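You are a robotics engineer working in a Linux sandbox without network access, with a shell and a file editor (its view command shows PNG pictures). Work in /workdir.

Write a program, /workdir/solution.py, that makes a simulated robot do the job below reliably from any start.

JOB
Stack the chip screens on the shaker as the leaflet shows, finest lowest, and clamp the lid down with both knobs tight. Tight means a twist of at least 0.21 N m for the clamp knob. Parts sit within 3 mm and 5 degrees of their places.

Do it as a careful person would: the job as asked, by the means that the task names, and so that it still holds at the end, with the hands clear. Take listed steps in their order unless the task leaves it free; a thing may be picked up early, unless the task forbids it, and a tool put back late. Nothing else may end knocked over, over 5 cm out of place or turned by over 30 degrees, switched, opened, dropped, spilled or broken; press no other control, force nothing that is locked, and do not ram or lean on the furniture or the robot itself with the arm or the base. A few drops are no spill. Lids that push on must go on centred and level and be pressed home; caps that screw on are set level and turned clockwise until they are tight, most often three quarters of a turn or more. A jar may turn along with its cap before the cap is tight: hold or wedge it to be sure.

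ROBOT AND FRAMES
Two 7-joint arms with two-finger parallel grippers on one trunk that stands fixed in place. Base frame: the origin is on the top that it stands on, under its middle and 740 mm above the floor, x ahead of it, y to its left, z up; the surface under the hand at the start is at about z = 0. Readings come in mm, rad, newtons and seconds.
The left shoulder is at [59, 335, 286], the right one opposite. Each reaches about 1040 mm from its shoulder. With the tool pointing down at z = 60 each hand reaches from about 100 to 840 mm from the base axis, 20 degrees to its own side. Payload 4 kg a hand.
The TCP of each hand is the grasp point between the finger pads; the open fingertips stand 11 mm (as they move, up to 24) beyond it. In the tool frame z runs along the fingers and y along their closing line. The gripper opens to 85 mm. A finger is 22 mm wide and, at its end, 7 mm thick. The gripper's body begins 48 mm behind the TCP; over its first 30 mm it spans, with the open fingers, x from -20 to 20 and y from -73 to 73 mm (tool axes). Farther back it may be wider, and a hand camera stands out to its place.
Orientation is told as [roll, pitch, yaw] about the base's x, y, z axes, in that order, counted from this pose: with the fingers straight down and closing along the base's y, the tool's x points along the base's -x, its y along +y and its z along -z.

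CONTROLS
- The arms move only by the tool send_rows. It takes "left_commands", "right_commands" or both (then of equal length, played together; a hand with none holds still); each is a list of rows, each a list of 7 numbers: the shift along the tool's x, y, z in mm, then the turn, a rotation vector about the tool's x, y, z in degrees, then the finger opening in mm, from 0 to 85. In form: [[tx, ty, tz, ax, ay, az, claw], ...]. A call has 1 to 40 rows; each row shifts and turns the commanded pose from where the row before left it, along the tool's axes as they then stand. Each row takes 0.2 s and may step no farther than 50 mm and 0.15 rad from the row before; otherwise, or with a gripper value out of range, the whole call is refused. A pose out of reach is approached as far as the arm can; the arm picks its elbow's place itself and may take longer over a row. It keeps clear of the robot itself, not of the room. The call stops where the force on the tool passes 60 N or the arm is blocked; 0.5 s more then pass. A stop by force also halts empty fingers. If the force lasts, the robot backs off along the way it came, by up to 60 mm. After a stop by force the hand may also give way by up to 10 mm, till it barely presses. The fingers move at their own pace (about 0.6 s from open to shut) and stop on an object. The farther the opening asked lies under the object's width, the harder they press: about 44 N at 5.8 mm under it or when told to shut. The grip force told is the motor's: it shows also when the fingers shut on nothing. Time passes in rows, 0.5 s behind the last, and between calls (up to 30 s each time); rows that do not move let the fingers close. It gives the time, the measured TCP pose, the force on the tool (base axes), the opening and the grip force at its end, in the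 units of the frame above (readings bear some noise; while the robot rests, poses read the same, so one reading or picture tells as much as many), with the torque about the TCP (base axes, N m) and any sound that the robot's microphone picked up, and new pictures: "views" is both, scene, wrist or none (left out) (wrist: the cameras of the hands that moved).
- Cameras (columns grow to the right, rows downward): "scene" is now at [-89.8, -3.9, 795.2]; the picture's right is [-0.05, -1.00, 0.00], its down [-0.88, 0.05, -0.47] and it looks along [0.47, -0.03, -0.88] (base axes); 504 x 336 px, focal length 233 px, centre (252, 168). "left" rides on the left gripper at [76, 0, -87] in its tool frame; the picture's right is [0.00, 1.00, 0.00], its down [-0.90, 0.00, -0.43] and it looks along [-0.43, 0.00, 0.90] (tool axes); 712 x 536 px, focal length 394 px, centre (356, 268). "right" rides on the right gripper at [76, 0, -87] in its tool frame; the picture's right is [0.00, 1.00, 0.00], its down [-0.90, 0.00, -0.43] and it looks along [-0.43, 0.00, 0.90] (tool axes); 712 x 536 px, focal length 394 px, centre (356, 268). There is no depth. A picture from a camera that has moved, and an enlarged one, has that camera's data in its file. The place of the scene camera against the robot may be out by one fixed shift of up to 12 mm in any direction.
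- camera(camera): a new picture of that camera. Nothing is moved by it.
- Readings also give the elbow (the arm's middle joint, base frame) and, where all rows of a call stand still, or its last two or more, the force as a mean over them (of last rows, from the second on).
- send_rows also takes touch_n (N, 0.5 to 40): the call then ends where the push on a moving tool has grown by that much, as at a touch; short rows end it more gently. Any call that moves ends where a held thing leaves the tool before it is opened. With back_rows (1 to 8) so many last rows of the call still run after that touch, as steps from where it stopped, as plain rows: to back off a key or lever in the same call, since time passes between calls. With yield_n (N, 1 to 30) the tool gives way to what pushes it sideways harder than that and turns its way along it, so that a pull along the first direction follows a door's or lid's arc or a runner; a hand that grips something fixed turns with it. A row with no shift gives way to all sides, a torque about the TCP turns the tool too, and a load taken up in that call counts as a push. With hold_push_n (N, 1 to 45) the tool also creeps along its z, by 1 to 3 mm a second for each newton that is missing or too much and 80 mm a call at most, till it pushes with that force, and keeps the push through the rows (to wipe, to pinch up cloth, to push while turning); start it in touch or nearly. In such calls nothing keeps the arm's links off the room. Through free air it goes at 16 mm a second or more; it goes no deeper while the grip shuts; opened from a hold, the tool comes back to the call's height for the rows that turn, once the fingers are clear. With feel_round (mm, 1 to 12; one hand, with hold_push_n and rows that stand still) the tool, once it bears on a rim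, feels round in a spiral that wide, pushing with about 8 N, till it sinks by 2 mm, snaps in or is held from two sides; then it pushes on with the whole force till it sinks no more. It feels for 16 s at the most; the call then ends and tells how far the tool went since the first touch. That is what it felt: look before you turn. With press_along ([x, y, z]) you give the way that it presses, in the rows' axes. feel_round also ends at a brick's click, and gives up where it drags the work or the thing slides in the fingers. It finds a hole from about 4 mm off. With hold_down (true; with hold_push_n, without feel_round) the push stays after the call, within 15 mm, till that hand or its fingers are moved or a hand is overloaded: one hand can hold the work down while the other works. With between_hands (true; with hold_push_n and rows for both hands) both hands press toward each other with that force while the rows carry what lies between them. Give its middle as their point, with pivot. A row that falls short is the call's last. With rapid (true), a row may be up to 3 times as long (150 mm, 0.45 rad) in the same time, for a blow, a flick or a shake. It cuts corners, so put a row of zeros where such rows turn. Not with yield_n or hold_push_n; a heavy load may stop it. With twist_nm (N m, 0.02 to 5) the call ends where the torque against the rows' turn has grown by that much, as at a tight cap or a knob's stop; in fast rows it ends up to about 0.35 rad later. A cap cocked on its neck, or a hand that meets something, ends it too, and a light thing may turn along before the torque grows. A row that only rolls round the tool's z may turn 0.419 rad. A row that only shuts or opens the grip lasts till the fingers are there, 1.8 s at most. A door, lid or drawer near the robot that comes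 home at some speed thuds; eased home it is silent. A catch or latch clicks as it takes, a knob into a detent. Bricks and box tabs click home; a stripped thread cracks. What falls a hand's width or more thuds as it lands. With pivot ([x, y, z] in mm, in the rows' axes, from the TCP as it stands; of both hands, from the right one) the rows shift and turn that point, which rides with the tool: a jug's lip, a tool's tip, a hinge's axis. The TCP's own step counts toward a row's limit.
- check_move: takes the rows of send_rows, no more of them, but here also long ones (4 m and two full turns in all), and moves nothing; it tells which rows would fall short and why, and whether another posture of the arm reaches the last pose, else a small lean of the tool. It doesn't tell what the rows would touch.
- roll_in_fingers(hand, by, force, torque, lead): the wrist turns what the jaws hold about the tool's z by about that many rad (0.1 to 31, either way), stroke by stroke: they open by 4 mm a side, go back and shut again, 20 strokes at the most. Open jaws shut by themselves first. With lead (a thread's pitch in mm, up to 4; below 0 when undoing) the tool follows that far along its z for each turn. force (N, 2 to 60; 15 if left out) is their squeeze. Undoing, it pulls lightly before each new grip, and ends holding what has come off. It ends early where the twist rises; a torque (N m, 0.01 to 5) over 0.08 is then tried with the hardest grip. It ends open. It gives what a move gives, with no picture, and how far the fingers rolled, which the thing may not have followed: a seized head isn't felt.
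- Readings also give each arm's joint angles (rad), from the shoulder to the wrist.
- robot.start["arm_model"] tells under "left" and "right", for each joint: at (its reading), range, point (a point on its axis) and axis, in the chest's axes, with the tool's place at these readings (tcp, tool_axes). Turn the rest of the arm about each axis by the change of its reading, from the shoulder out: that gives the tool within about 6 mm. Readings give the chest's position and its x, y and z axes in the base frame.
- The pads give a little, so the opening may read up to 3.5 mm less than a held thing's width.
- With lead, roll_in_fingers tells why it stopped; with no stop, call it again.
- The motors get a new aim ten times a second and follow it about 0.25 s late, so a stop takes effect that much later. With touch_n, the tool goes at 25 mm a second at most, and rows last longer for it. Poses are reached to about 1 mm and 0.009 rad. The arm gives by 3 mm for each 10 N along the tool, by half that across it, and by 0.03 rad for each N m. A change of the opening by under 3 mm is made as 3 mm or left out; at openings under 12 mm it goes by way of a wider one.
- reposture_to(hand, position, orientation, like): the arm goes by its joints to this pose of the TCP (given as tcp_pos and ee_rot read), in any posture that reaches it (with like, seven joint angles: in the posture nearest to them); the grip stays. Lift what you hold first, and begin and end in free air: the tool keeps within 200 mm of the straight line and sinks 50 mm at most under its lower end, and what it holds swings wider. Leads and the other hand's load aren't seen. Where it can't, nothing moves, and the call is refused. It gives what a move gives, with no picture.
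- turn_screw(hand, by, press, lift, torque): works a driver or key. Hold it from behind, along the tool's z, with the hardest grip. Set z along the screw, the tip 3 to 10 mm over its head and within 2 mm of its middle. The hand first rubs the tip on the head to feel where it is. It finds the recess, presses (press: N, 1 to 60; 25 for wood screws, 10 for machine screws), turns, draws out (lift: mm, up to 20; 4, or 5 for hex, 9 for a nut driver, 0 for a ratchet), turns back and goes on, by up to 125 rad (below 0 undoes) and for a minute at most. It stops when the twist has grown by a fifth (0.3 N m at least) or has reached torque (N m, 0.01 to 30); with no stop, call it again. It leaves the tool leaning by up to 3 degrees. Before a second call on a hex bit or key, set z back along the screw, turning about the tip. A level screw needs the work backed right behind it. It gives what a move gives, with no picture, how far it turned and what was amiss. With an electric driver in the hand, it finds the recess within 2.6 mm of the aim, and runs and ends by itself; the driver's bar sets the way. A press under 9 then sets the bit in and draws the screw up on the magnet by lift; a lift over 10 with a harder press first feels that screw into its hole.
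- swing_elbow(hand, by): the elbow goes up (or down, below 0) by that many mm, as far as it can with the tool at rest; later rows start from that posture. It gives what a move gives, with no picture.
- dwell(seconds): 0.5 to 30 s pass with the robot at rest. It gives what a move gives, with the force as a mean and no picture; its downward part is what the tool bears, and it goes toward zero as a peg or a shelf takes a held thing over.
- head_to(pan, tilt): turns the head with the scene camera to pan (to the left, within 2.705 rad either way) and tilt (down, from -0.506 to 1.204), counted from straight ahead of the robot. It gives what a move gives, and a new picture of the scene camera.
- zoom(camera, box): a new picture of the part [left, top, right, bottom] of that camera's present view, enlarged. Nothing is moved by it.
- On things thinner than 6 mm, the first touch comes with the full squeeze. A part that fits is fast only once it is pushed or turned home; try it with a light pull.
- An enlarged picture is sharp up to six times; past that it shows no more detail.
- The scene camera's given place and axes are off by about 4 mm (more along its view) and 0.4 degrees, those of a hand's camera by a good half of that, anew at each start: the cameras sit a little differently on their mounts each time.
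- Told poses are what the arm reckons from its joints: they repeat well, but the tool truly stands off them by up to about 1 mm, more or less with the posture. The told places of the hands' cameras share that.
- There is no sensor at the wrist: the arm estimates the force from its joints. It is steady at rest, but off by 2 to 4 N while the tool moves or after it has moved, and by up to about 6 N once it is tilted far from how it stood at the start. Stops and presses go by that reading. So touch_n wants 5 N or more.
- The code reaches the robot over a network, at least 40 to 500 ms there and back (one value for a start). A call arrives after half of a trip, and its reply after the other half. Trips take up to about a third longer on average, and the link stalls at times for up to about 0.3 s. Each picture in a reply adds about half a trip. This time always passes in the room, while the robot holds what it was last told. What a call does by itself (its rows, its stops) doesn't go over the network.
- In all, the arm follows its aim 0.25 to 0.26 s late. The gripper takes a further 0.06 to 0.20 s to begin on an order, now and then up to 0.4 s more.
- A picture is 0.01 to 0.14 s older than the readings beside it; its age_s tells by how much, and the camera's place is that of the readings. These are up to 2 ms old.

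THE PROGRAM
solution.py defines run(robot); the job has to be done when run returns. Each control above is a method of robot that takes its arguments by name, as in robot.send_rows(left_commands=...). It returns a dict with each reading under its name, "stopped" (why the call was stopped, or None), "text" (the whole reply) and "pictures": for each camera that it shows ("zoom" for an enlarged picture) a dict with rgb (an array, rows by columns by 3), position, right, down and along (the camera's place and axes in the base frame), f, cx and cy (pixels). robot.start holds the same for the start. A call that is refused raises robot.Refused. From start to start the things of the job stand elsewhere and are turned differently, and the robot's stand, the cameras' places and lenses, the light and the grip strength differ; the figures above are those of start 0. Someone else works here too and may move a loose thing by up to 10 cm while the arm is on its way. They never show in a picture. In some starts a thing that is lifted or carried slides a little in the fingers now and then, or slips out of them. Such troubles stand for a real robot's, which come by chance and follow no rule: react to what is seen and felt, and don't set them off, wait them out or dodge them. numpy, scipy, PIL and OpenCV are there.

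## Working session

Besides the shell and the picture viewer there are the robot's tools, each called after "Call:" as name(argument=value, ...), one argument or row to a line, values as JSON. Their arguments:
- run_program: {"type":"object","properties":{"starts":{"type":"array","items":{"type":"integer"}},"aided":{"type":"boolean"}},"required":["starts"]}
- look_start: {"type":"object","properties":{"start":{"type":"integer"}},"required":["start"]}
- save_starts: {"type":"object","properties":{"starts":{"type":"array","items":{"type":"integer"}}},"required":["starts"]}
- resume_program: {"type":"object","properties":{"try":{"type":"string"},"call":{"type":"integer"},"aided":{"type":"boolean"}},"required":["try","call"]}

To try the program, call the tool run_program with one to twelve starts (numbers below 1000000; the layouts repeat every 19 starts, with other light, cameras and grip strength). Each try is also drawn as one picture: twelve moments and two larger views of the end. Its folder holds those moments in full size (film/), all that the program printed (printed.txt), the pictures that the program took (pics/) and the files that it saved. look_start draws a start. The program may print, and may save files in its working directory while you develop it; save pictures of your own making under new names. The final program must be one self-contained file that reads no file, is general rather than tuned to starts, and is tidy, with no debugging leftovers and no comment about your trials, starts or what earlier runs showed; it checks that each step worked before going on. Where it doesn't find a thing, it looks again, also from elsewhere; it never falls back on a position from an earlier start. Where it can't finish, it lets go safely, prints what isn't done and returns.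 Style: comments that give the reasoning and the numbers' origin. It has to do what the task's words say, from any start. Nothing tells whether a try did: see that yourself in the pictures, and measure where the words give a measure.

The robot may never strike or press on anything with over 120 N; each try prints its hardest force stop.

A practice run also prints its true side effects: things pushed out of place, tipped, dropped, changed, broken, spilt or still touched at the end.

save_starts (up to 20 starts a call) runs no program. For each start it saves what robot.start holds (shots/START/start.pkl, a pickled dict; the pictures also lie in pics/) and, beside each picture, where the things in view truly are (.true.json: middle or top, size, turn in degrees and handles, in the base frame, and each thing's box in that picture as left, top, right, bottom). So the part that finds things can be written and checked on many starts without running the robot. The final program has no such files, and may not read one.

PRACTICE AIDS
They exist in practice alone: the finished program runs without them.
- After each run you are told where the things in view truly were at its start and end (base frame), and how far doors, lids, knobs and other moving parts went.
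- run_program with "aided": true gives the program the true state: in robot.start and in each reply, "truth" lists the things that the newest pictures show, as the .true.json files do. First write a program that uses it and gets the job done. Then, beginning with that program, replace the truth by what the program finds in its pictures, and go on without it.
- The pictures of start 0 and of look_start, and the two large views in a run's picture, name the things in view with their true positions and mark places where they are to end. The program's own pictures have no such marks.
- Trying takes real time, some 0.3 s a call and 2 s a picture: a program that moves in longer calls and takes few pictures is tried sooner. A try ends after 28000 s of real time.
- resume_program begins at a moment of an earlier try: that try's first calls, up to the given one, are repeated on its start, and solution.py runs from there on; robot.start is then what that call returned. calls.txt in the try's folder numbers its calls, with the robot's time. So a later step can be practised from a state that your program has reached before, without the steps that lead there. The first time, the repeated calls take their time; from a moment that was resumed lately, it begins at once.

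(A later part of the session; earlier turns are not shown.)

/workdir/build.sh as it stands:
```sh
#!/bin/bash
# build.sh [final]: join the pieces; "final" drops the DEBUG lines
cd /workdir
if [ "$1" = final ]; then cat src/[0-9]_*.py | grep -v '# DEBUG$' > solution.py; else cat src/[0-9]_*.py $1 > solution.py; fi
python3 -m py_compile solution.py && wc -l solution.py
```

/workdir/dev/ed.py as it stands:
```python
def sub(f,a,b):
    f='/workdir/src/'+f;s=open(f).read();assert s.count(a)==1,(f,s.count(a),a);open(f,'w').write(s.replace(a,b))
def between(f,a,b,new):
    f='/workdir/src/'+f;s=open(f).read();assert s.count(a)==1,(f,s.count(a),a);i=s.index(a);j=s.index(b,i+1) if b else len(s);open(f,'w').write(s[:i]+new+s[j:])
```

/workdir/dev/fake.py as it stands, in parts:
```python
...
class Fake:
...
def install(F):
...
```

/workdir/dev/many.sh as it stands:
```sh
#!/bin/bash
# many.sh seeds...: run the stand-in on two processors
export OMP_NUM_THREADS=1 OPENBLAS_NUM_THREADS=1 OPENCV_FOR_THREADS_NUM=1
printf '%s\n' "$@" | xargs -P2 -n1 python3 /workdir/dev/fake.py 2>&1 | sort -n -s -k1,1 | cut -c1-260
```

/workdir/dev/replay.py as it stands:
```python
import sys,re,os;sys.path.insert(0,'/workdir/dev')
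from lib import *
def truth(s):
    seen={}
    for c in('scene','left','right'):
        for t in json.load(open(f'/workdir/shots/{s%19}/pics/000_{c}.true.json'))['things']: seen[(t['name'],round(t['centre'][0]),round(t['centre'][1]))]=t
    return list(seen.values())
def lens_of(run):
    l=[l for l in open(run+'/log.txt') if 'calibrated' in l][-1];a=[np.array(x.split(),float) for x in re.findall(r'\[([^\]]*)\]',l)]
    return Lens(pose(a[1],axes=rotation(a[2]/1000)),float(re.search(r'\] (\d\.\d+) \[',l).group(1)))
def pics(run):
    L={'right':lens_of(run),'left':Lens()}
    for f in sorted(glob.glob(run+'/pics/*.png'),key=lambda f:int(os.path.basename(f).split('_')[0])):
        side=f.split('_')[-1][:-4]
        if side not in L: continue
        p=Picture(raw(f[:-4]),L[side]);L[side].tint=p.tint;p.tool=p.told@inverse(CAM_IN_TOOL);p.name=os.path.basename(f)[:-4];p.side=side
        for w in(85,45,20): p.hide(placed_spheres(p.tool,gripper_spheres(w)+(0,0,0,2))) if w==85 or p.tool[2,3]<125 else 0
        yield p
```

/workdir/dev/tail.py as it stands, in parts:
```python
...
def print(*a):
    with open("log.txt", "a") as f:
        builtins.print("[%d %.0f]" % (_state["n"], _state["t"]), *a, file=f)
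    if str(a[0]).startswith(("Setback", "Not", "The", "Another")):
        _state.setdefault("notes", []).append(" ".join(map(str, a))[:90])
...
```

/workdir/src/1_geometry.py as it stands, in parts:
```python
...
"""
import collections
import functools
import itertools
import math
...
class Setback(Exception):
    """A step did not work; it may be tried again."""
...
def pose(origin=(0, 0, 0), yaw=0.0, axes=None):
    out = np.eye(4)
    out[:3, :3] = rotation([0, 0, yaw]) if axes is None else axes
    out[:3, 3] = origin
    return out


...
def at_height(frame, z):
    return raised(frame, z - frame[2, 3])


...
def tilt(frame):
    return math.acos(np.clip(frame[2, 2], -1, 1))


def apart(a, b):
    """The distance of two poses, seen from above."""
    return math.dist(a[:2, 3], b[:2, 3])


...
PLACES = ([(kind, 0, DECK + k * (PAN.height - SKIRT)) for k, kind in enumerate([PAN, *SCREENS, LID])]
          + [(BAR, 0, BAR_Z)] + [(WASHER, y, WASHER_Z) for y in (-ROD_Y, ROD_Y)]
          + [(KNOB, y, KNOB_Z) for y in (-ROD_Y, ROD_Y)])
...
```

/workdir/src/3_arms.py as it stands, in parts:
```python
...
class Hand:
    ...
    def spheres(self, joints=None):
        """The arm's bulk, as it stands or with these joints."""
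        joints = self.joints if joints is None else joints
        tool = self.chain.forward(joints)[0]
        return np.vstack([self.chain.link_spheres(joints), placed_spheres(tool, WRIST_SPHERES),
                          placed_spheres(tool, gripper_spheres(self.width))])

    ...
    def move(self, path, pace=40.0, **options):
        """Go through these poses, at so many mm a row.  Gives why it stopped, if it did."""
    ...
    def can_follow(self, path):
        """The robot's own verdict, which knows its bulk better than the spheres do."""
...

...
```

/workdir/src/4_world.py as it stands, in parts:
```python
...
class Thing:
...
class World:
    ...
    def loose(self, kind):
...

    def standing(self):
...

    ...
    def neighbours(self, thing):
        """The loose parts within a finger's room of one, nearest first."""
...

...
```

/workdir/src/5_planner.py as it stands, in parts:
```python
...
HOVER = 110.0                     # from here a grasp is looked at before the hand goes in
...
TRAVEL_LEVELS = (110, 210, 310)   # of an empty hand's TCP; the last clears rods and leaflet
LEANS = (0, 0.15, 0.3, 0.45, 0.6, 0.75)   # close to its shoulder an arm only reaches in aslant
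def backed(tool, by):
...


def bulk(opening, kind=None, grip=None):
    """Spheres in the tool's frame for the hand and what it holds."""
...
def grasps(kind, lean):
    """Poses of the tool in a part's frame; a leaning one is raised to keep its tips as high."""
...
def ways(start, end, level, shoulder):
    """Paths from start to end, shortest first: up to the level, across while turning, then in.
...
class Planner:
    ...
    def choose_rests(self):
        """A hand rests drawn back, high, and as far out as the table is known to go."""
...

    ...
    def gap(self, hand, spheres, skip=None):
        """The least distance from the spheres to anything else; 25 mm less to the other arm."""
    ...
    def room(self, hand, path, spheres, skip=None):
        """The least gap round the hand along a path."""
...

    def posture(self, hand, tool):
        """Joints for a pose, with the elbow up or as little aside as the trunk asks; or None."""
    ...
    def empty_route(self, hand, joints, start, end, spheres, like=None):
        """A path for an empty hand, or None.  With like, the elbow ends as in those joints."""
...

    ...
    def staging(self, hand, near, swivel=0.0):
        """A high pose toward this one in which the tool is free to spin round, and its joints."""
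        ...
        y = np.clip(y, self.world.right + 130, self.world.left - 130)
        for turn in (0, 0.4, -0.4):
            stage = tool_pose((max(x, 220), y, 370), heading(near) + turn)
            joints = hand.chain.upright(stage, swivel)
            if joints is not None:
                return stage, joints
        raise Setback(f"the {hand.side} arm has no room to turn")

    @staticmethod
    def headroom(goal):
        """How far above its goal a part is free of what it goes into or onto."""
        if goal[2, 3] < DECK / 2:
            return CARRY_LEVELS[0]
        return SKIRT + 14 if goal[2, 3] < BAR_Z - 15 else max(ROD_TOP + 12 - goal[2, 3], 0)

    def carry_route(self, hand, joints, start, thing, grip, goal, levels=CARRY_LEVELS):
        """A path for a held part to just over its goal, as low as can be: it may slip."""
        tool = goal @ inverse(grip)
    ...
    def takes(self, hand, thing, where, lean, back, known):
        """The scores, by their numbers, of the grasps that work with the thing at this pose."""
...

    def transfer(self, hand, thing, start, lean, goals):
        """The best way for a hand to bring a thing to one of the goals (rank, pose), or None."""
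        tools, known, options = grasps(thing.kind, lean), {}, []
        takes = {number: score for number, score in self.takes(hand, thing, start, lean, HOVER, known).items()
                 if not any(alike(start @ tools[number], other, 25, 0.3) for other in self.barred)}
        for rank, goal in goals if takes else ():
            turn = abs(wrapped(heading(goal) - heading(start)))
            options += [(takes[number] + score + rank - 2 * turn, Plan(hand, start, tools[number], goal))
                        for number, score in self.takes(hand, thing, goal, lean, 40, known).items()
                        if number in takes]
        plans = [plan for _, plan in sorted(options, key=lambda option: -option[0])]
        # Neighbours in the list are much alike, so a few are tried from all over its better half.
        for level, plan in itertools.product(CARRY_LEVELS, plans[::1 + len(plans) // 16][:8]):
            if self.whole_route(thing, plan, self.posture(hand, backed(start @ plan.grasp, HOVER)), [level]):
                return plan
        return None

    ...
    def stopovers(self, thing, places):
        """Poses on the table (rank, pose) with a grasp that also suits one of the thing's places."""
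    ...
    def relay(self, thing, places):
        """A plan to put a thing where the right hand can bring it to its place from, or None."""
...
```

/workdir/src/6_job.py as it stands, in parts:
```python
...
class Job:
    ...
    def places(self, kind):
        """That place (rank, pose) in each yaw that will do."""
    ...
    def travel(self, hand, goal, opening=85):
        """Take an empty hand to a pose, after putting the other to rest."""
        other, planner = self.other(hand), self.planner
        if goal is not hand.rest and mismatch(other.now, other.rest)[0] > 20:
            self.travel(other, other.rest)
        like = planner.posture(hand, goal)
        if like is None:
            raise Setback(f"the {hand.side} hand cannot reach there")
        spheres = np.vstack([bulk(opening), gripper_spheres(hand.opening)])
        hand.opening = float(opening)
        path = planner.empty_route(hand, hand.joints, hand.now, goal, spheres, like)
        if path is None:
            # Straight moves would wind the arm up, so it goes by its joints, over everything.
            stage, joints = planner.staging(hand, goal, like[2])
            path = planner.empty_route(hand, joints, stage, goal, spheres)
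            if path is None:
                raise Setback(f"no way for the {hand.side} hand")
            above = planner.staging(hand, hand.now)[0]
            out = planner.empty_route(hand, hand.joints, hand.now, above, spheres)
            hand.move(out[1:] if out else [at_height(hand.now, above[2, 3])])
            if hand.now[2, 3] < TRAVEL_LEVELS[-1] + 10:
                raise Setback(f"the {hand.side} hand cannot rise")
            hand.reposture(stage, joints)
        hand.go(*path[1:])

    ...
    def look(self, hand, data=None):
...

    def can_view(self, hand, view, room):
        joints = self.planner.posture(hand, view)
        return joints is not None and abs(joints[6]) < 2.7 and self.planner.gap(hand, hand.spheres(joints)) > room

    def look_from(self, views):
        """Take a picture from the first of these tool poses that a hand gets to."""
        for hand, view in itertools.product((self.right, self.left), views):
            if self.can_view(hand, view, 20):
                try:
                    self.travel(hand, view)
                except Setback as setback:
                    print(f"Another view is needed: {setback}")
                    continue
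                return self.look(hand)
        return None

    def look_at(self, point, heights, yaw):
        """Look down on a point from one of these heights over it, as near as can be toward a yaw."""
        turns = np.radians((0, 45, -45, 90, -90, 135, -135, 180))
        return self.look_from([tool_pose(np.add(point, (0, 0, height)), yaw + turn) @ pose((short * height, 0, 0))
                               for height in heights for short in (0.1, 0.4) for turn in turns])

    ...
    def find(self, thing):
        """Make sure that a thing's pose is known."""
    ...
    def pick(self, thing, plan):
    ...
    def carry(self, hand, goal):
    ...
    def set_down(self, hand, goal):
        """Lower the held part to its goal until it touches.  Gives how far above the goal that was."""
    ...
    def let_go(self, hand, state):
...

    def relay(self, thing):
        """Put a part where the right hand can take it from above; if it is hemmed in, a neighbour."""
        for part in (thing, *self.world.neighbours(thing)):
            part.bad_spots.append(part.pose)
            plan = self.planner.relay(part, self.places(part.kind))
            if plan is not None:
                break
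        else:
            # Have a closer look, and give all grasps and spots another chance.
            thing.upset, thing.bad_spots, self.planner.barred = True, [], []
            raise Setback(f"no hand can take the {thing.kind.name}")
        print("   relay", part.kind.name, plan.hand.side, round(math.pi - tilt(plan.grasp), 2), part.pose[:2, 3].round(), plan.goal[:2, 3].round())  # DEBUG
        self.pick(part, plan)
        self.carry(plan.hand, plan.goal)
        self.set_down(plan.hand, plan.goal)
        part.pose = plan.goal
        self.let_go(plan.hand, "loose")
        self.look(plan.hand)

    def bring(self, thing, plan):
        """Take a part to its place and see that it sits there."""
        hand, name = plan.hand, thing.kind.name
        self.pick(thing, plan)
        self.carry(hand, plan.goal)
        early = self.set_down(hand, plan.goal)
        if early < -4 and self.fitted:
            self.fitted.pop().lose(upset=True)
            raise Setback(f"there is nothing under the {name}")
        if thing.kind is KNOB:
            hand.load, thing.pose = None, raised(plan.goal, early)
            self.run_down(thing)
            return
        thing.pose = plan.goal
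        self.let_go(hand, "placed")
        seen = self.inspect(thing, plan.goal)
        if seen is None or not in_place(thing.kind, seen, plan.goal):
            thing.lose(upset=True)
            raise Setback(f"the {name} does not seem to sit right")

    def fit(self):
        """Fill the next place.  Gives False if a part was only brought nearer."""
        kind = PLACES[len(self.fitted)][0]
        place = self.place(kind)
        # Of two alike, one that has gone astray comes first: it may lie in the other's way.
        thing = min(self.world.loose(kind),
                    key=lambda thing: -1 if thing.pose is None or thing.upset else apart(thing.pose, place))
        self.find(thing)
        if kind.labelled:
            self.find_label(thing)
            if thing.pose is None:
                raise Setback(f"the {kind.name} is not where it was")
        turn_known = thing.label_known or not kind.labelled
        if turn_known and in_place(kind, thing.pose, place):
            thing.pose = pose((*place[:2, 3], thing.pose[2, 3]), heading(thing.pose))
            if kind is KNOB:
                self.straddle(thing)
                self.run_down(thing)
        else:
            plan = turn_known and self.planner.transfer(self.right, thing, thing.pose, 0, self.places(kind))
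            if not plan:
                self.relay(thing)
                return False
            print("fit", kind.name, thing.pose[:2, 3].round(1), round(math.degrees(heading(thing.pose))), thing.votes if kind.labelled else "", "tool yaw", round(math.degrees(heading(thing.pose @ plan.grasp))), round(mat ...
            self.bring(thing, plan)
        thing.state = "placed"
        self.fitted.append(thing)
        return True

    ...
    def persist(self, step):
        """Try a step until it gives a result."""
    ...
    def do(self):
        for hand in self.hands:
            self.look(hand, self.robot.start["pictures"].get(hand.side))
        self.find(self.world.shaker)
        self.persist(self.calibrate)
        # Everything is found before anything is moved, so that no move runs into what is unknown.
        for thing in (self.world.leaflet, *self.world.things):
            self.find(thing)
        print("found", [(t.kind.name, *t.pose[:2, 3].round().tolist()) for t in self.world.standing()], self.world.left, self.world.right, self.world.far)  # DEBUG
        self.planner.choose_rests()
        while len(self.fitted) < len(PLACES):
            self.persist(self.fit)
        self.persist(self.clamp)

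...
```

```bash
cd /workdir && cat dev/fake.py; cat dev/ed.py; cat /tmp/d.py
```

```text
"""Offline stand-in: kinematics by Chain, sight by truth.  python3 dev/fake.py [-v] seeds..."""
import sys;sys.path.insert(0,'/workdir/dev')
from replay import *
import io,contextlib,traceback,random
SH=[(415,-35),(415,-185),(415,-85),(415,15),(415,15),(415,15),(415,-285),(415,-185),(365,-335),(365,65),(415,-85),(415,-85),(415,-85),(415,-185),(415,65),(365,-85),(415,-285),(415,-385),(415,-85)]
NAME={'catch pan':PAN,'screen lid':LID,'nylon washer':WASHER,'clamp knob':KNOB,'clamp bar':BAR,**{k.name:k for k in SCREENS}}
def free(W,kind,p,skip,m=4):
    sx,sy=W.shaker.pose[:2,3]
    return 40<p[0,3]<sx+328-kind.radius and sy-600+kind.radius*.6<p[1,3] and W.clearance(placed_spheres(p,np.column_stack([(pts:=np.vstack([kind.outline,kind.outline*(.5,.5,1),[(0,0,kind.height)]])),np.full(len(pts),3.5)])),skip)>m
def layout(seed):
    s=seed%19;rng=np.random.default_rng(seed);W=World();sx,sy=SH[s]
    W.shaker.pose=pose((sx,sy,0));W.leaflet.pose=pose((sx+124,sy-200,0));W.far,W.left,W.right=sx+328,sy+975,-2000
    for t in truth(s):
        if t['name'].startswith('lea'): W.leaflet.pose=pose((t['centre'][0]-95,t['centre'][1],0),math.radians(t['yaw']+90))
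        if t['name'] in NAME:
            th=next((x for x in W.things if x.kind is NAME[t['name']] and x.pose is None),None)
            if th: th.pose=pose((*t['centre'][:2],0),math.radians(t['yaw']+(90 if th.kind.labelled or th.kind is BAR else 0)))
    for th in W.things:
        while th.pose is None:
            p=pose((rng.uniform(80,560),sy+rng.uniform(-400,400),0),rng.uniform(-3,3))
            if free(W,th.kind,p,th,20): th.pose=p
    if seed>=19:
        for th in W.things:
            if th.kind.labelled or th.kind is KNOB: th.pose=pose(th.pose[:3,3],rng.uniform(-3.14,3.14))
        for k in rng.choice(len(W.things),3 if seed<1000 else 11,replace=False): nudge(W,W.things[k],rng)
    return W,rng
def nudge(W,th,rng):
    for _ in range(50):
        a,d=rng.uniform(0,TURN),rng.uniform(30,100)
        p=shifted(th.pose,(d*math.cos(a),d*math.sin(a),0))@pose(yaw=rng.uniform(-.5,.5))
        if free(W,th.kind,p,th,10): th.pose=p;return
class Refused(Exception): pass
class Fake:
    Refused=Refused
    def __init__(s,seed):
        s.W,s.rng=layout(seed);s.start=pickle.load(open(f'/workdir/shots/{seed%19}/start.pkl','rb'));s.start['pictures']={}
        s.ch={k:Chain(s.start,k) for k in('left','right')};s.q={k:np.array(s.start[k+'_joint angles']) for k in s.ch}
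        s.w={k:85. for k in s.ch};s.held={k:None for k in s.ch};s.t=0;s.n=0;s.warn=[];s.turns={};s.picks=0;s.repos=0;s.shots=0;s.least=99
        s.slip=float(os.environ.get('SLIP',0));s.nudge=float(os.environ.get('NUDGE',0))
    def tool(s,k): return s.ch[k].forward(s.q[k])[0]
    def reply(s,stopped=None,**x):
        r={'stopped':stopped,'t':s.t,'text':'',**x};s.n+=1
        for k in s.ch:
            T=s.tool(k);r.update({k+'_tcp_pos':T[:3,3].tolist(),k+'_ee_rot':Rotation.from_matrix(T[:3,:3]@TOOL_DOWN).as_euler('xyz').tolist(),k+'_joint angles':s.q[k].tolist(),k+'_gripper_width':s.w[k],k+'_force':[0,0,0],k+'_torque':[0,0,s.twist(k)]})
        return r
    def twist(s,k):
        th=s.held[k] and s.held[k][0]
        if th and th.kind is KNOB and 200<th.pose[2,3]<KNOB_Z-1.2: s.turns[th]=True;return .5
        return 0
    def arm(s,k,q=None):
        q=s.q[k] if q is None else q;T=s.ch[k].forward(q)[0]
        return np.vstack([s.ch[k].link_spheres(q),placed_spheres(T,bulk(s.w[k]))])
    def check(s,k):
        sp=s.arm(k);T=s.tool(k);o=s.arm('left' if k=='right' else 'right')
        near=min(s.W.standing()[2:],key=lambda t:math.dist(t.pose[:3,3],T[:3,3]))
        g=s.W.clearance(sp,near if math.dist(near.pose[:3,3],T[:3,3])<95 and not s.held[k] else None);s.least=min(s.least,g)
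        if g<0: s.warn.append(f'hit {k} {g:.0f} at {T[:3,3].round()} n{s.n}')
        g=(cdist(sp[:,:3],o[:,:3])-sp[:,3:]-o[:,3]).min()
        if g<0: s.warn.append(f'arms {g:.0f} at {T[:3,3].round()} n{s.n}')
        if s.held[k]:
            th,G=s.held[k];th.pose=T@G
    def ik(s,k,q,T):
        for _ in range(3):
            n=s.ch[k].reach(q,T,rounds=8)
            if n is None: return None
            tool,points,axes=s.ch[k].forward(n);miss=np.append((T[:3,3]-tool[:3,3])/300,rotation_vector(T@inverse(tool)))
            n=n+np.linalg.pinv(np.vstack([np.cross(axes,tool[:3,3]-points).T/300,axes.T]))@miss
            lim=s.ch[k].limits+(-.05,.05);lim[3,0]=.05
            return n if np.all((n>lim[:,0])&(n<lim[:,1])) else None
    def send_rows(s,left_commands=None,right_commands=None,touch_n=None,**o):
        k,rows=('left',left_commands) if left_commands else('right',right_commands);T=s.tool(k);s.t+=.9
        assert len(rows)<=40
        for r in rows:
            assert np.linalg.norm(r[:3])<=50 and np.linalg.norm(np.radians(r[3:6]))<=.15,r
            T=T@pose(r[:3],axes=rotation(np.radians(r[3:6])));s.t+=.2
            q=s.ik(k,s.q[k],T)
            if q is None: s.warn.append(f'short {k} {T[:3,3].round()} {s.q[k].round(1)} n{s.n}');break
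            if s.held[k] and touch_n:
                th,G=s.held[k];P=T@G;sx,sy=s.W.shaker.pose[:2,3]
                floor=min([z for kk,y,z in PLACES if kk is th.kind and math.dist(P[:2,3],(sx,sy+y))<3],default=0)+(6.5 if th.kind is KNOB and P[2,3]>100 else 0)
                if P[2,3]<floor: 
                    s.q[k]=s.ik(k,s.q[k],raised(T,floor-P[2,3]));s.check(k);return s.reply('force grew by as much as was asked')
            s.q[k]=q;s.grip(k,r[6]);s.check(k)
            if s.held[k] and not touch_n and s.rng.random()<s.slip:
                th=s.held[k][0];p=pose((*th.pose[:2,3],0),heading(th.pose))
                if 20<th.pose[2,3] and not(th.kind is KNOB and 220<th.pose[2,3]<250) and free(s.W,th.kind,p,th):
                    if s.rng.random()<.5 and th.kind.count==1: p=p@pose(axes=rotation(circle(.2,0,36)[s.rng.integers(36)]));p=raised(p,-carried(p,th.kind.outline)[:,2].min())
                    th.pose,th.state,s.held[k],s.w[k]=p,'loose',None,0.;print('FAKE slip',th.kind.name);return s.reply('the held thing left the tool')
        return s.reply()
    def grip(s,k,w):
        T=s.tool(k)
        if s.held[k]:
            th=s.held[k][0]
            if w>th.kind.grasp.width:
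                th.state='loose';s.held[k]=None;s.w[k]=w
                if th.pose[2,3]<20:
                    if th.pose[2,3]>2 or not free(s.W,th.kind,th.pose,th,0): s.warn.append(f'bad release {th.kind.name} {th.pose[:3,3].round()}')
                    th.pose=pose((*th.pose[:2,3],0),heading(th.pose))
            return
        if w==0 and s.w[k]>0:
            for th in s.W.things:
                if th.state!='held' and any(mismatch(th.pose@g,T)[0]<4 for lean in LEANS for g in grasps(th.kind,lean) if math.dist(th.pose[:3,3],T[:3,3])<100):
                    s.held[k]=(th,inverse(T)@th.pose);th.state='held';s.w[k]=th.kind.grasp.width;s.picks+=1;return
        s.w[k]=w
    def check_move(s,left_commands=None,right_commands=None):
        k,rows=('left',left_commands) if left_commands else('right',right_commands);T=s.tool(k);q=s.q[k]
        for r in rows:
            N=T@pose(r[:3],axes=rotation(np.radians(r[3:6])))
            for P in in_steps([T,N],45):
                q=s.ik(k,q,P)
                if q is None: print('FAKE check short');return{k+' hand would fall short':1}
            T=N
        return {}
    def reposture_to(s,hand,position,orientation,like):
        a=s.q[hand];b=s.ik(hand,np.array(like),pose(position,axes=Rotation.from_euler('xyz',orientation).as_matrix()@TOOL_DOWN));s.repos+=1
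        for u in np.linspace(0,1,25): s.q[hand]=a+u*(b-a);s.check(hand)
        s.t+=2+np.abs(b-a).max()*1.2;return s.reply()
    def roll_in_fingers(s,hand,by,force,torque,lead):
        T=s.tool(hand);th=min((t for t in s.W.things if t.kind is KNOB),key=lambda t:apart(t.pose,T));assert apart(th.pose,T)<3
        s.held[hand]=None;th.state='loose';s.w[hand]=41.;left=(th.pose[2,3]-KNOB_Z+1.2)/1.25;d=min(by/TURN,max(left,0))
        th.pose=raised(th.pose,-d*1.25)@pose(yaw=-d*TURN);s.q[hand]=s.ik(hand,s.q[hand],raised(T,-d*1.25));s.t+=8+d*25;s.turns[th]=left<=by/TURN
        return s.reply('the twist at the wrist rose to the torque asked for' if s.turns[th] else None,**{'fingers rolled':d*TURN})
    def dwell(s,seconds): s.t+=seconds;return s.reply()
class FP(Picture):
    def __init__(s,T):
        s.frame=T@CAM_IN_TOOL;s.focal=394.;s.centre=np.array([355.5,267.5]);s.clear=np.ones((536,712),np.float32);s.tint=None;s.doubt=.5
def install(F):
    W=F.W
    def picture(job,hand,data=None):
        p=FP(hand.now);other=job.left if hand is job.right else job.right;F.t+=.4;F.shots+=1
        p.hide(np.vstack([placed_spheres(hand.now,gripper_spheres(hand.width)+(0,0,0,2)),other.spheres()]))
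        sx,sy=W.shaker.pose[:2,3];m=np.zeros((536,712),np.float32)
        g=np.mgrid[0:536,0:712];ray=np.dstack([(g[1]-355.5)/394,(g[0]-267.5)/394,np.ones((536,712))])@p.frame[:3,:3].T
        at=p.frame[:2,3]+ray[...,:2]*(p.frame[2,3]/np.maximum(-ray[...,2:],1e-3))
        m[(at[...,0]>-100)&(at[...,0]<sx+328)&(at[...,1]>sy-600)&(at[...,1]<sy+975)]=1
        p.ids=np.full(m.shape,-1,np.int32)
        bodies=[(t,carried(t.pose,t.kind.outline if t.kind is not LEAFLET else block((0,193),(-210,210),[0]).tolist()+block([193],(-210,210),[265]).tolist())) for t in(W.leaflet,W.shaker,*W.things)]
        bodies+=[(None,circle(52,z)+(x,y,0)) for x,y,z in[(0,0,0)]]+[(None,np.vstack([circle(50,0),circle(50,min(340,p.frame[2,3]-60))])+(60,y,0)) for y in(-330,330)]
        for i,(t,pts) in sorted(enumerate(bodies),key=lambda b:-np.linalg.norm(b[1][1].mean(0)-p.frame[:3,3])):
            px,dep=p.project(pts)
            if (dep>5).all() or (t is W.leaflet and (dep>5).mean()>.6):
                hull=cv2.convexHull(px.clip(-4e3,4e3).astype(np.int32));cv2.fillConvexPoly(m,hull,0);cv2.fillConvexPoly(p.ids,hull,i)
        p.classes={'table':m};p.bodies=[b[0] for b in bodies];return p
    def share(p,t):
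        spots,px,n=silhouette(p,carried(t.pose,t.kind.outline));mine=(p.ids==p.bodies.index(t)).astype(np.float32)
        if (p.project(spots)[1]<=5).any(): return 0,0,1
        return p.at(p.clear,px[None])[0].mean(),p.at(p.clear*mine,(px-2*n)[None])[0].mean(),394/np.median(p.project(spots)[1])
    def mkfit(p,t,where=None):
        v,u,sc=share(p,t);return Fit(t.pose.copy() if where is None else where,u/max(v,1e-6),v,1.,.1,sc)
    def sym(t,near):
        if t.kind.round: return pose(t.pose[:3,3],heading(near))
        if t.kind in(KNOB,BAR): return pose(t.pose[:3,3],heading(near)+wrapped(heading(t.pose)-heading(near),TURN/6 if t.kind is KNOB else math.pi))
        return t.pose.copy()
    def alike(kind): return [t for t in(W.leaflet,W.shaker,*W.things) if t.kind is kind]
    def detect(p,kind,floor=0.):
        fits=[mkfit(p,t,sym(t,pose())) for t in alike(kind) if not t.askew and apart(t.pose,p.frame)<2.3*p.frame[2,3]]
        return [f for f in fits if believable(p,kind,f)]
    def believable(p,kind,f): return f.support>.65 and f.in_view>(.25 if kind is LEAFLET else .8 if kind.count>1 else .55) and f.scale*kind.radius>7
    def fit_lying(p,kind,start,reach=8):
        t=min(alike(kind),key=lambda t:math.dist(t.pose[:3,3],start[:3,3]))
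        if t.askew: return Fit(start,0,1,0,9,1)
        return mkfit(p,t,sym(t,start)) if math.dist(t.pose[:3,3],start[:3,3])<10 else Fit(start,0,1,0,9,1)
    def fit_outline(p,kind,start,freedom,about=None,reach=10):
        t=min(alike(kind),key=lambda t:math.dist(t.pose[:3,3],start[:3,3]))
        if math.dist(t.pose[:3,3],start[:3,3])>15: return Fit(start,0,1,0,9,1)
        return Fit(sym(t,start) if tilt(t.pose)<.01 else t.pose@pose(yaw=heading(sym(t,start))-heading(t.pose)),1,.9,1,.1,2)
    def fit_fallen(ps,kind,guesses,possible):
        ok=[t for t in alike(kind) if possible(t.pose) and sum(share(p,t)[1]>.5 for p in ps)>1]
        return ok[0].pose.copy() if ok else None
    def rough_poses(p,kind,floor,least): return [pose((*t.pose[:2,3],floor)) for t in alike(kind) if share(p,t)[1]>.5]
    def mesh_turn(p,where):
        t=min(W.things,key=lambda t:math.dist(t.pose[:3,3],where[:3,3]))
        return wrapped(heading(t.pose)-heading(where),QUARTER) if t.state=='held' or share(p,t)[2]>1 and apart(t.pose,p.frame)<p.frame[2,3] else None
    real_signs=S.label_signs
    def label_signs(p,kind,where):
        t=alike(kind)[0];mine=(p.ids==p.bodies.index(t)).astype(np.float32);img=mine.copy()
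        a,z=(x.ravel() for x in np.meshgrid(np.linspace(-.3,.3,60),np.linspace(15,29,30)))
        if carried(inverse(t.pose),p.frame[:3,3])[0]<-60:
            for u,v in p.project(carried(t.pose,np.stack([-60*np.cos(a),60*np.sin(a),z],1)))[0].round().astype(int):
                if 0<=u<712 and 0<=v<536: img[v,u]=0
        p.classes[kind.colour]=img;return real_signs(p,kind,where)
    saved={k:getattr(S,k) for k in'fit_fallen rough_poses detect believable fit_lying fit_outline mesh_turn label_signs calibrate'.split()}
    S.__dict__.update(fit_fallen=fit_fallen,rough_poses=rough_poses,detect=detect,believable=believable,fit_lying=fit_lying,fit_outline=fit_outline,mesh_turn=mesh_turn,label_signs=label_signs,calibrate=lambda ps,sh:(Lens(),W.shaker.pose.copy(),.2))
    S.Job.picture=picture;FP.use=lambda s,l:None
    return saved
def attempt(seed,verbose):
    F=Fake(seed);saved=install(F);log=[];t0=time.process_time()
    def pr(*a):
        line='[%d %.0f] '%(F.n,F.t)+' '.join(map(str,a));log.append(line)
        if verbose and not line.split('] ')[1].startswith(('   grip','   mesh','   inspect','   set down','   rolled','   stroke')): print(line[:200])
    S.print=pr
    try: S.run(F)
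    except Exception: pr('CRASH',traceback.format_exc()[-900:]);print(log[-1])
    S.__dict__.update(saved);sx,sy=F.W.shaker.pose[:2,3]
    done=sum(any(t.kind is k and math.dist(t.pose[:3,3],(sx,sy+y,z))<3 and (not k.labelled or abs(heading(t.pose))<.08) for t in F.W.things) for k,y,z in PLACES)
    notes=[l.split('] ',1)[1][:60] for l in log if 'Setback' in l or 'Not ' in l or 'no way' in l or 'stays' in l or 'Another' in l]
    ok=done==11 and sum(F.turns.values())==2
    print(seed,'OK' if ok else f'FAIL {done}','t%d cpu%d picks%d rep%d pics%d gap%.0f'%(F.t,time.process_time()-t0,F.picks,F.repos,F.shots,F.least),len(notes),list(dict.fromkeys(notes))[:3] or '',F.warn[:2] or '',flush=True)
    return F
if __name__=='__main__':
    for a in sys.argv[1:]:
        if a!='-v': attempt(int(a),'-v' in sys.argv)

def sub(f,a,b):
    f='/workdir/src/'+f;s=open(f).read();assert s.count(a)==1,(f,s.count(a),a);open(f,'w').write(s.replace(a,b))
def between(f,a,b,new):
    f='/workdir/src/'+f;s=open(f).read();assert s.count(a)==1,(f,s.count(a),a);i=s.index(a);j=s.index(b,i+1) if b else len(s);open(f,'w').write(s[:i]+new+s[j:])
import sys;sys.path.insert(0,'/workdir/dev')
from fake import *
F=Fake(18);install(F)
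class Stop(Exception): pass
def pr(*a):
    l=' '.join(map(str,a))
    if not l.startswith('   ') or 'relay' in l: print(F.n,l[:200])
    if 'cannot rise' in l: raise Stop
S.print=pr;job=S.Job(F)
try: job.do()
except Stop: pass
h=job.right;print(h.now,h.joints,F.warn[:3]);W=job.world;print(W.shaker.pose[:2,3],W.leaflet.pose[:2,3],W.left,W.right,W.far,h.rest[:3,3])
P=job.planner;sp=bulk(85);above=P.staging(h,h.now)[0];print(above[:3,3],P.room(h,[h.now],sp),P.room(h,[above],sp),P.gap(h,h.chain.link_spheres(h.joints)))
for path in list(ways(h.now,above,310,h.chain.shoulder))[:3]: print(P.room(h,path,sp),P.postures(h,h.joints,path))
```

```bash
cd /workdir && sed -i 's/xargs -P2 -n1 python3/xargs -P2 -n1 timeout 400 python3/' dev/many.sh && ./build.sh dev/tail.py && cat dev/replay.py | head -30 && time timeout 300 python3 /tmp/d.py
```

```text
2026 solution.py
import sys,re,os;sys.path.insert(0,'/workdir/dev')
from lib import *
def truth(s):
    seen={}
    for c in('scene','left','right'):
        for t in json.load(open(f'/workdir/shots/{s%19}/pics/000_{c}.true.json'))['things']: seen[(t['name'],round(t['centre'][0]),round(t['centre'][1]))]=t
    return list(seen.values())
def lens_of(run):
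    l=[l for l in open(run+'/log.txt') if 'calibrated' in l][-1];a=[np.array(x.split(),float) for x in re.findall(r'\[([^\]]*)\]',l)]
    return Lens(pose(a[1],axes=rotation(a[2]/1000)),float(re.search(r'\] (\d\.\d+) \[',l).group(1)))
def pics(run):
    L={'right':lens_of(run),'left':Lens()}
    for f in sorted(glob.glob(run+'/pics/*.png'),key=lambda f:int(os.path.basename(f).split('_')[0])):
        side=f.split('_')[-1][:-4]
        if side not in L: continue
        p=Picture(raw(f[:-4]),L[side]);L[side].tint=p.tint;p.tool=p.told@inverse(CAM_IN_TOOL);p.name=os.path.basename(f)[:-4];p.side=side
        for w in(85,45,20): p.hide(placed_spheres(p.tool,gripper_spheres(w)+(0,0,0,2))) if w==85 or p.tool[2,3]<125 else 0
        yield p
7 calibrated [0. 0. 0.] [0. 0. 0.] 1.0 [415. -85.] -0.0 0.2 6
10 found [('shaker', 415.0, -85.0), ('leaflet', 528.0, -319.0), ('catch pan', 483.0, 346.0), ('blue screen', 229.0, -474.0), ('green screen', 358.0, 154.0), ('yellow screen', 438.0, -466.0), ('red screen
10    relay catch pan left 0.0 [483. 346.] [490. 260.]
22 fit catch pan [490. 260.] 0  tool yaw -90 -90
37 fit blue screen [ 229. -474.] 17 [ 0. -1. -2. -1.] tool yaw -88 -105
51 fit green screen [358. 154.] -17 [ 1. -4.  0. -2.] tool yaw -107 -90
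62 fit yellow screen [ 438. -466.] 4 [1. 0. 0. 0.] tool yaw -101 -105
75 Another view is needed: the right hand cannot rise
[[  0.55   0.83  -0.   226.04]
 [  0.83  -0.55  -0.   317.1 ]
 [ -0.     0.    -1.   252.25]
 [  0.     0.     0.     1.  ]] [ 1.42  1.03  0.6   0.39 -0.51  1.78 -0.22] ['short right [226. 317. 291.] [ 1.4  1.   0.6  0.4 -0.5  1.8 -0.2] n74']
[415. -85.] [ 528. -319.] 794.0 -684.0 731.0 [ 250. -554.  440.]
[220.   129.55 370.  ] 27.311400781527027 433.2946966575283 24.460054240833983
26.703034238773228 None
26.703034238773228 None
15.294500935740004 None
real	0m24.688s
user	0m24.597s
sys	0m0.322s
```

```bash
cd /workdir && cat > /tmp/e.py <<'EOF'
import sys;sys.path.insert(0,'/workdir/dev')
from ed import *
sub('6_job.py','''            above = planner.staging(hand, hand.now)[0]
            out = planner.empty_route(hand, hand.joints, hand.now, above, spheres)
            hand.move(out[1:] if out else [at_height(hand.now, above[2, 3])])
''','''            hand.move(planner.way_up(hand, spheres)[1:])
''')
sub('5_planner.py','''    @staticmethod
    def headroom(goal):''','''    def way_up(self, hand, spheres):
        """A path for an empty hand to where it can spin round.  There always is a last resort."""
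        above = self.staging(hand, hand.now)[0]
        path = self.empty_route(hand, hand.joints, hand.now, above, spheres)
        # Close to the trunk the spheres may forbid what the robot itself allows.
        roomy = (way for level in TRAVEL_LEVELS for way in ways(hand.now, above, level, hand.chain.shoulder)
                 if self.room(hand, way, spheres) > 5 and hand.can_follow(way[1:]))
        return path or next(roomy, [hand.now, at_height(hand.now, above[2, 3])])

    @staticmethod
    def headroom(goal):''')
between('6_job.py','    def can_view(self','    def look_at(','''    def can_view(self, hand, view, room):
        """With the wrist and the elbow well inside their ranges, so that the arm gets away again."""
        joints = self.planner.posture(hand, view)
        return (joints is not None and abs(joints[6]) < 2.7 and joints[3] > 0.6
                and self.planner.gap(hand, hand.spheres(joints)) > room)

    def look_from(self, views):
        """Take a picture from the first of these tool poses that a hand gets to, in three tries each."""
        for hand in (self.right, self.left):
            for view in itertools.islice((view for view in views if self.can_view(hand, view, 20)), 3):
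                try:
                    self.travel(hand, view)
                except Setback as setback:
                    print(f"Another view is needed: {setback}")
                    continue
                return self.look(hand)
        return None

''')
EOF
python3 /tmp/e.py && ./build.sh dev/tail.py && time dev/many.sh 18 0 1 2 3 4 5 6 7 9 10 11
```

```text
2035 solution.py
0 OK t1228 cpu41 picks26 rep2 pics111 gap2 0  
1 OK t1269 cpu60 picks27 rep4 pics117 gap2 0  
2 OK t1206 cpu51 picks26 rep3 pics109 gap2 0  
3 OK t1277 cpu57 picks28 rep3 pics120 gap2 0  
4 OK t1226 cpu73 picks27 rep3 pics114 gap2 1 ['Setback: the right arm cannot take the lid that way'] 
5 OK t1246 cpu70 picks27 rep1 pics115 gap2 0  
6 OK t1245 cpu87 picks26 rep5 pics113 gap2 0  
7 FAIL 8 t680 cpu132 picks9 rep4 pics136 gap2 15 ['Setback: no hand can take the washer', 'Not finished, as too many setbacks.  Still to do: fit the wa'] 
9 OK t1285 cpu59 picks28 rep3 pics118 gap2 0  
10 OK t1241 cpu74 picks27 rep5 pics116 gap2 0  
11 OK t1114 cpu54 picks24 rep1 pics98 gap2 0  
18 OK t1259 cpu55 picks28 rep4 pics120 gap2 0  
real	7m3.276s
user	13m41.918s
sys	0m3.283s
```

```bash
cd /workdir && time timeout 500 python3 dev/fake.py -v 7 2>&1 | cut -c1-330 | head -40; grep -h "relay\|found\|^.*fit " runs/016_start7/log.txt | cut -c1-330
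```

```text
[6 33] calibrated [0. 0. 0.] [0. 0. 0.] 1.0 [ 415. -185.] -0.0 0.2 5
[6 33] found [('shaker', 415.0, -185.0), ('leaflet', 539.0, -385.0), ('catch pan', 413.0, 272.0), ('blue screen', 123.0, -461.0), ('green screen', 429.0, 51.0), ('yellow screen', 373.0, -579.0), ('red
[6 33] fit catch pan [413. 272.] 0  tool yaw -90 -90
[21 80]    relay blue screen right 0.3 [ 123. -461.] [ 210. -660.]
[33 108] fit blue screen [ 210. -660.] 50 [ 1. -4.  0.  0.] tool yaw 140 90
[44 136] fit green screen [429.  51.] 125 [2. 0. 0. 0.] tool yaw -130 105
[61 181] fit yellow screen [ 373. -579.] 41 [ 1.  0.  0. -1.] tool yaw 146 105
[75 222] fit red screen [230. 192.] 115 [ 1. -2.  0.  0.] tool yaw -140 105
[86 251] fit lid [ 413. -413.] 0  tool yaw 60 60
[97 280] fit clamp bar [152. -67.] -17  tool yaw -107 -90
[108 313] fit washer [ 296. -156.] 0  tool yaw 15 -75
[119 345] Setback: no hand can take the washer
[122 360]    located washer [ 522. -133.    0.] tilt 0.0 yaw -84 3
[125 369]    located washer [ 522. -133.    0.] tilt 0.0 yaw -84 3
[125 369] Setback: no hand can take the washer
[129 384]    located washer [ 522. -133.    0.] tilt 0.0 yaw -84 3
[132 394]    located washer [ 522. -133.    0.] tilt 0.0 yaw -84 3
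[132 394] Setback: no hand can take the washer
[136 409]    located washer [ 522. -133.    0.] tilt 0.0 yaw -84 3
[139 418]    located washer [ 522. -133.    0.] tilt 0.0 yaw -84 3
[139 418] Setback: no hand can take the washer
[143 433]    located washer [ 522. -133.    0.] tilt 0.0 yaw -84 3
[146 442]    located washer [ 522. -133.    0.] tilt 0.0 yaw -84 3
[146 442] Setback: no hand can take the washer
[150 457]    located washer [ 522. -133.    0.] tilt 0.0 yaw -84 3
[153 467]    located washer [ 522. -133.    0.] tilt 0.0 yaw -84 3
[153 467] Setback: no hand can take the washer
[157 482]    located washer [ 522. -133.    0.] tilt 0.0 yaw -84 3
[160 491]    located washer [ 522. -133.    0.] tilt 0.0 yaw -84 3
[160 491] Setback: no hand can take the washer
[164 506]    located washer [ 522. -133.    0.] tilt 0.0 yaw -84 3
[167 515]    located washer [ 522. -133.    0.] tilt 0.0 yaw -84 3
[167 515] Setback: no hand can take the washer
[171 530]    located washer [ 522. -133.    0.] tilt 0.0 yaw -84 3
[174 539]    located washer [ 522. -133.    0.] tilt 0.0 yaw -84 3
[174 539] Setback: no hand can take the washer
[178 556]    located washer [ 522. -133.    0.] tilt 0.0 yaw -84 3
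[181 565]    located washer [ 522. -133.    0.] tilt 0.0 yaw -84 3
[181 565] Setback: no hand can take the washer
[185 582]    located washer [ 522. -133.    0.] tilt 0.0 yaw -84 3
[13 41] found [('shaker', 415.0, -184.0), ('leaflet', 539.0, -384.0), ('catch pan', 415.0, 271.0), ('blue screen', 123.0, -458.0), ('green screen', 429.0, 52.0), ('yellow screen', 372.0, -577.0), ('red screen', 233.0, 196.0), ('lid', 411.0, -413.0), ('clamp bar', 151.0, -66.0), ('washer', 521.0, -133.0), ('washer', 295.0, -155.0
[13 41] fit catch pan [414.6 271. ] 0  tool yaw -90 -90
[50 112]    relay blue screen right 0.45 [ 124. -457.] [ 190. -680.]
[75 152] fit blue screen [ 189.7 -680.4] -8 [ 0. -4. -1. -1.] tool yaw 97 105
[112 208] fit green screen [428.9  52. ] 125 [ 1. -1. -1.  0.] tool yaw -130 105
[140 249] fit yellow screen [ 372.7 -578.5] 41 [ 1.  0.  0. -1.] tool yaw 146 105
[168 295] fit red screen [230.4 192.4] 115 [ 2. -2.  0.  0.] tool yaw -20 -135
[197 341] fit lid [ 412.7 -413. ] 0  tool yaw 105 105
[225 385] fit clamp bar [151.2 -65.9] -17  tool yaw -107 -90
[253 424] fit washer [ 295.3 -155.7] 0  tool yaw 15 -75
[281 464]    relay washer right 0.15 [ 521. -133.] [550. -40.]
[309 500] fit washer [549.8 -40.2] 0  tool yaw -90 -90
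[337 535]    relay knob right 0.15 [ 290. -295.] [ 430. -420.]
[363 568] fit knob [ 430.8 -420.6] 17  tool yaw 77 90
[403 765]    relay knob right 0.15 [ 265. -444.] [ 370. -540.]
[429 798] fit knob [ 369.8 -539.4] 30  tool yaw -150 120
real	2m6.390s
user	2m6.458s
sys	0m0.330s
```

```bash
cd /workdir && cat > /tmp/d.py <<'EOF'
import sys;sys.path.insert(0,'/workdir/dev')
from fake import *
F=Fake(int(sys.argv[1]));install(F)
class Stop(Exception): pass
def pr(*a):
    l=' '.join(map(str,a))
    if 'no hand can' in l: raise Stop
S.print=pr;job=S.Job(F)
try: job.do()
except Stop: pass
W=job.world;P=job.planner;kind=PLACES[len(job.fitted)][0]
print(W.left,W.right,W.far,[(t.kind.name,t.pose[:3,3].round().tolist()) for t in W.standing()])
for th in W.loose(kind):
  goals=P.stopovers(th,job.places(kind));print(th.pose[:3,3],len(goals),[g[:2,3].tolist() for _,g in goals[::5]])
  for lean in LEANS:
    for h in job.hands:
        tk=P.takes(h,th,th.pose,lean,HOVER,{})
        rooms=sorted(round(P.room(h,[backed(th.pose@g,HOVER),th.pose@g],bulk(kind.grasp.opening),th),1) for g in grasps(kind,lean))[-4:]
        print(lean,h.side,len(tk),rooms,bool(tk) and P.transfer(h,th,th.pose,lean,goals) is not None)
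EOF
time timeout 500 python3 /tmp/d.py 7
```

```text
600.0 -784.0 742.0 [('shaker', [415.0, -185.0, 0.0]), ('leaflet', [539.0, -385.0, 0.0]), ('catch pan', [415.0, -185.0, 40.0]), ('blue screen', [415.0, -185.0, 68.0]), ('green screen', [415.0, -185.0, 96.0]), ('yellow screen', [415.0, -185.0, 124.0]), ('red screen', [415.0, -185.0, 152.0]), ('lid', [415.0, -185.0, 180.0]), ('clamp bar', [415.0, -185.0, 210.0]), ('washer', [415.0, -267.0, 222.0]), ('washer', [522.0, -133.0, 0.0]), ('knob', [291.0, -296.0, 0.0]), ('knob', [265.0, -445.0, 0.0])]
[ 522. -133.    0.] 30 [[570.0, -100.0], [550.0, -40.0], [610.0, -60.0], [490.0, -20.0], [590.0, 0.0], [530.0, 20.0]]
0 left 0 [np.float64(-4.9), np.float64(-4.6), np.float64(-3.9), np.float64(1.2)] False
0 right 0 [np.float64(-4.9), np.float64(-4.6), np.float64(-3.9), np.float64(1.2)] False
0.15 left 0 [np.float64(-4.0), np.float64(-4.0), np.float64(-3.9), np.float64(-0.8)] False
0.15 right 0 [np.float64(-4.0), np.float64(-4.0), np.float64(-3.9), np.float64(-0.8)] False
0.3 left 0 [np.float64(-4.0), np.float64(-3.9), np.float64(-3.7), np.float64(-3.7)] False
0.3 right 0 [np.float64(-4.0), np.float64(-3.9), np.float64(-3.7), np.float64(-3.7)] False
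0.45 left 0 [np.float64(-2.8), np.float64(-2.8), np.float64(0.6), np.float64(0.6)] False
0.45 right 0 [np.float64(-2.8), np.float64(-2.8), np.float64(0.6), np.float64(0.6)] False
0.6 left 0 [np.float64(-7.1), np.float64(-7.1), np.float64(-2.2), np.float64(-2.2)] False
0.6 right 0 [np.float64(-7.1), np.float64(-7.1), np.float64(-2.2), np.float64(-2.2)] False
0.75 left 0 [np.float64(-12.7), np.float64(-12.7), np.float64(-1.4), np.float64(-1.4)] False
0.75 right 0 [np.float64(-12.7), np.float64(-12.7), np.float64(-1.4), np.float64(-1.4)] False
real	0m53.091s
user	0m53.133s
sys	0m0.188s
```

```bash
cd /workdir && cat > /tmp/e.py <<'EOF'
import sys;sys.path.insert(0,'/workdir/dev')
from ed import *
sub('1_geometry.py','import collections\n','import collections\nimport copy\n')
sub('5_planner.py','''    def transfer(self, hand, thing, start, lean, goals):''','''    def shut_in_later(self, thing):
        """Whether the stack, by the time that a part is due, would leave it no roomy grasp."""
        later = copy.copy(self)
        world = later.world = copy.copy(self.world)
        world.things = [Thing(kind, world.shaker.pose @ pose((0, y, z)))
                        for kind, y, z in PLACES[:self.world.things.index(thing)]]
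        return apart(thing.pose, world.shaker.pose) < 220 and not any(
            score > 9 for lean, hand in itertools.product(LEANS[:3], (self.right, self.left))
            for score in later.takes(hand, thing, thing.pose, lean, HOVER, {}).values())

    def transfer(self, hand, thing, start, lean, goals):''')
between('6_job.py','    def relay(self, thing):','    def bring(self','''    def put_aside(self, thing):
        """Put a part where the right hand can take it from above.  Gives whether a hand could."""
        thing.bad_spots.append(thing.pose)
        plan = self.planner.relay(thing, self.places(thing.kind))
        if plan is None:
            return False
        print("   relay", thing.kind.name, plan.hand.side, round(math.pi - tilt(plan.grasp), 2), thing.pose[:2, 3].round(), plan.goal[:2, 3].round())  # DEBUG
        self.pick(thing, plan)
        self.carry(plan.hand, plan.goal)
        self.set_down(plan.hand, plan.goal)
        thing.pose = plan.goal
        self.let_go(plan.hand, "loose")
        self.look(plan.hand)
        return True

    def clear_corners(self):
        """Move out a part that the stack would shut in.  Gives True when there is none to move."""
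        for thing in self.world.things[1:]:
            self.find(thing)
            if self.planner.shut_in_later(thing) and self.put_aside(thing):
                return False
        return True

''')
sub('6_job.py','''            if not plan:
                self.relay(thing)
                return False
''','''            if not plan:
                # If it is hemmed in, a neighbour goes first.
                if any(map(self.put_aside, (thing, *self.world.neighbours(thing)))):
                    return False
                # Have a closer look, and give all grasps and spots another chance.
                thing.upset, thing.bad_spots, self.planner.barred = True, [], []
                raise Setback(f"no hand can take the {kind.name}")
''')
sub('6_job.py','''        self.planner.choose_rests()
        while''','''        self.planner.choose_rests()
        self.persist(self.clear_corners)
        while''')
EOF
python3 /tmp/e.py && ./build.sh dev/tail.py && cat > /tmp/d2.py <<'EOF'
import sys;sys.path.insert(0,'/workdir/dev')
from fake import *
for seed in map(int,sys.argv[1:]):
    F=Fake(seed);install(F);job=S.Job(F);W=job.world
    W.shaker.pose,W.leaflet.pose=F.W.shaker.pose,F.W.leaflet.pose;W.far,W.left,W.right=F.W.far,700,W.shaker.pose[1,3]-600
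    for a,b in zip(W.things,F.W.things): a.pose=b.pose
    job.planner.choose_rests();out=[]
    for t in W.things[1:]:
        if job.planner.shut_in_later(t):
            t.bad_spots.append(t.pose);p=job.planner.relay(t,job.places(t.kind))
            out.append((t.kind.name,(t.pose-W.shaker.pose)[:2,3].round().tolist(),p and (p.hand.side,round(math.pi-tilt(p.grasp),2),(p.goal-W.shaker.pose)[:2,3].round().tolist())))
    print(seed,out,flush=True)
EOF
(timeout 500 python3 /tmp/d2.py 0 1 2 3 4 5 6 7 8 9 > /tmp/o1 &  timeout 500 python3 /tmp/d2.py 10 11 12 13 14 15 16 17 18 > /tmp/o2; wait); cat /tmp/o1 /tmp/o2
```

```text
2055 solution.py
0 []
1 [('washer', [-97.0, 70.0], None)]
2 []
3 []
4 []
5 []
6 []
7 [('washer', [107.0, 52.0], None)]
8 [('washer', [-130.0, -83.0], None)]
9 []
10 []
11 []
12 []
13 []
14 []
15 []
16 []
17 []
18 [('washer', [-96.0, -19.0], None)]
```

```bash
cd /workdir && time dev/many.sh 1 7 8 18 12 13 14 16; for s in 1 7 8 18; do echo $s; grep -h "relay" runs/01[56]_start$s/log.txt | cut -c1-130; done
```

```text
1 OK t1282 cpu46 picks28 rep0 pics122 gap2 0  
7 OK t1181 cpu85 picks27 rep4 pics112 gap2 0  
8 OK t1305 cpu105 picks28 rep4 pics121 gap2 0  
12 OK t1284 cpu65 picks27 rep5 pics114 gap2 0  
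13 OK t1179 cpu60 picks25 rep3 pics106 gap2 1 ['Setback: the right arm cannot take the green screen that way'] 
14 OK t1196 cpu58 picks26 rep8 pics108 gap2 0  
16 OK t1257 cpu88 picks27 rep5 pics116 gap2 0  
18 OK t1254 cpu51 picks28 rep3 pics120 gap2 0  
1
7
[50 112]    relay blue screen right 0.45 [ 124. -457.] [ 190. -680.]
[281 464]    relay washer right 0.15 [ 521. -133.] [550. -40.]
[337 535]    relay knob right 0.15 [ 290. -295.] [ 430. -420.]
[403 765]    relay knob right 0.15 [ 265. -444.] [ 370. -540.]
8
[83 186]    relay green screen left 0.0 [  46. -156.] [170.   0.]
18
[25 78]    relay catch pan left 0.0 [482. 345.] [490. 260.]
[211 359]    relay lid left 0.0 [ 301. -296.] [ 350. -300.]
[299 506]    relay washer left 0.6 [ 321. -104.] [270.   0.]
[420 834]    relay knob left 0.15 [ 177. -313.] [250. -20.]
real	5m3.904s
user	9m22.410s
sys	0m2.137s
grep: runs/01[56]_start1/log.txt: No such file or directory
```

```bash
cd /workdir && head -12 dev/lib.py && cp -r src /tmp/src_021 && (nohup nice -n 15 dev/many.sh $(seq 19 42) > /tmp/many_a.txt 2>&1 &)
```

```text
import sys,json,glob,pickle,types,time
import numpy as np
from PIL import Image
src=''.join(open(f).read() for f in sorted(glob.glob('/workdir/src/[0-9]_*.py')))
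S=types.ModuleType('S');sys.modules['S']=S;exec(compile(src,'solution.py','exec'),S.__dict__)
globals().update({k:v for k,v in S.__dict__.items() if not k.startswith('__')})
np.set_printoptions(precision=2,suppress=True,linewidth=170)
def raw(path):
    d=json.load(open(path+'.json'))
    for k in('position','right','down','along'): d[k]=np.array(d[k],float)
    d['rgb']=np.array(Image.open(path+'.png').convert('RGB'));return d
CAM_IN_TOOL=pose(CAMERA,axes=Rotation.from_matrix(np.array([[0,1,0],[-.9023,0,-.4311],[-.4311,0,.9023]]).T).as_matrix())
```

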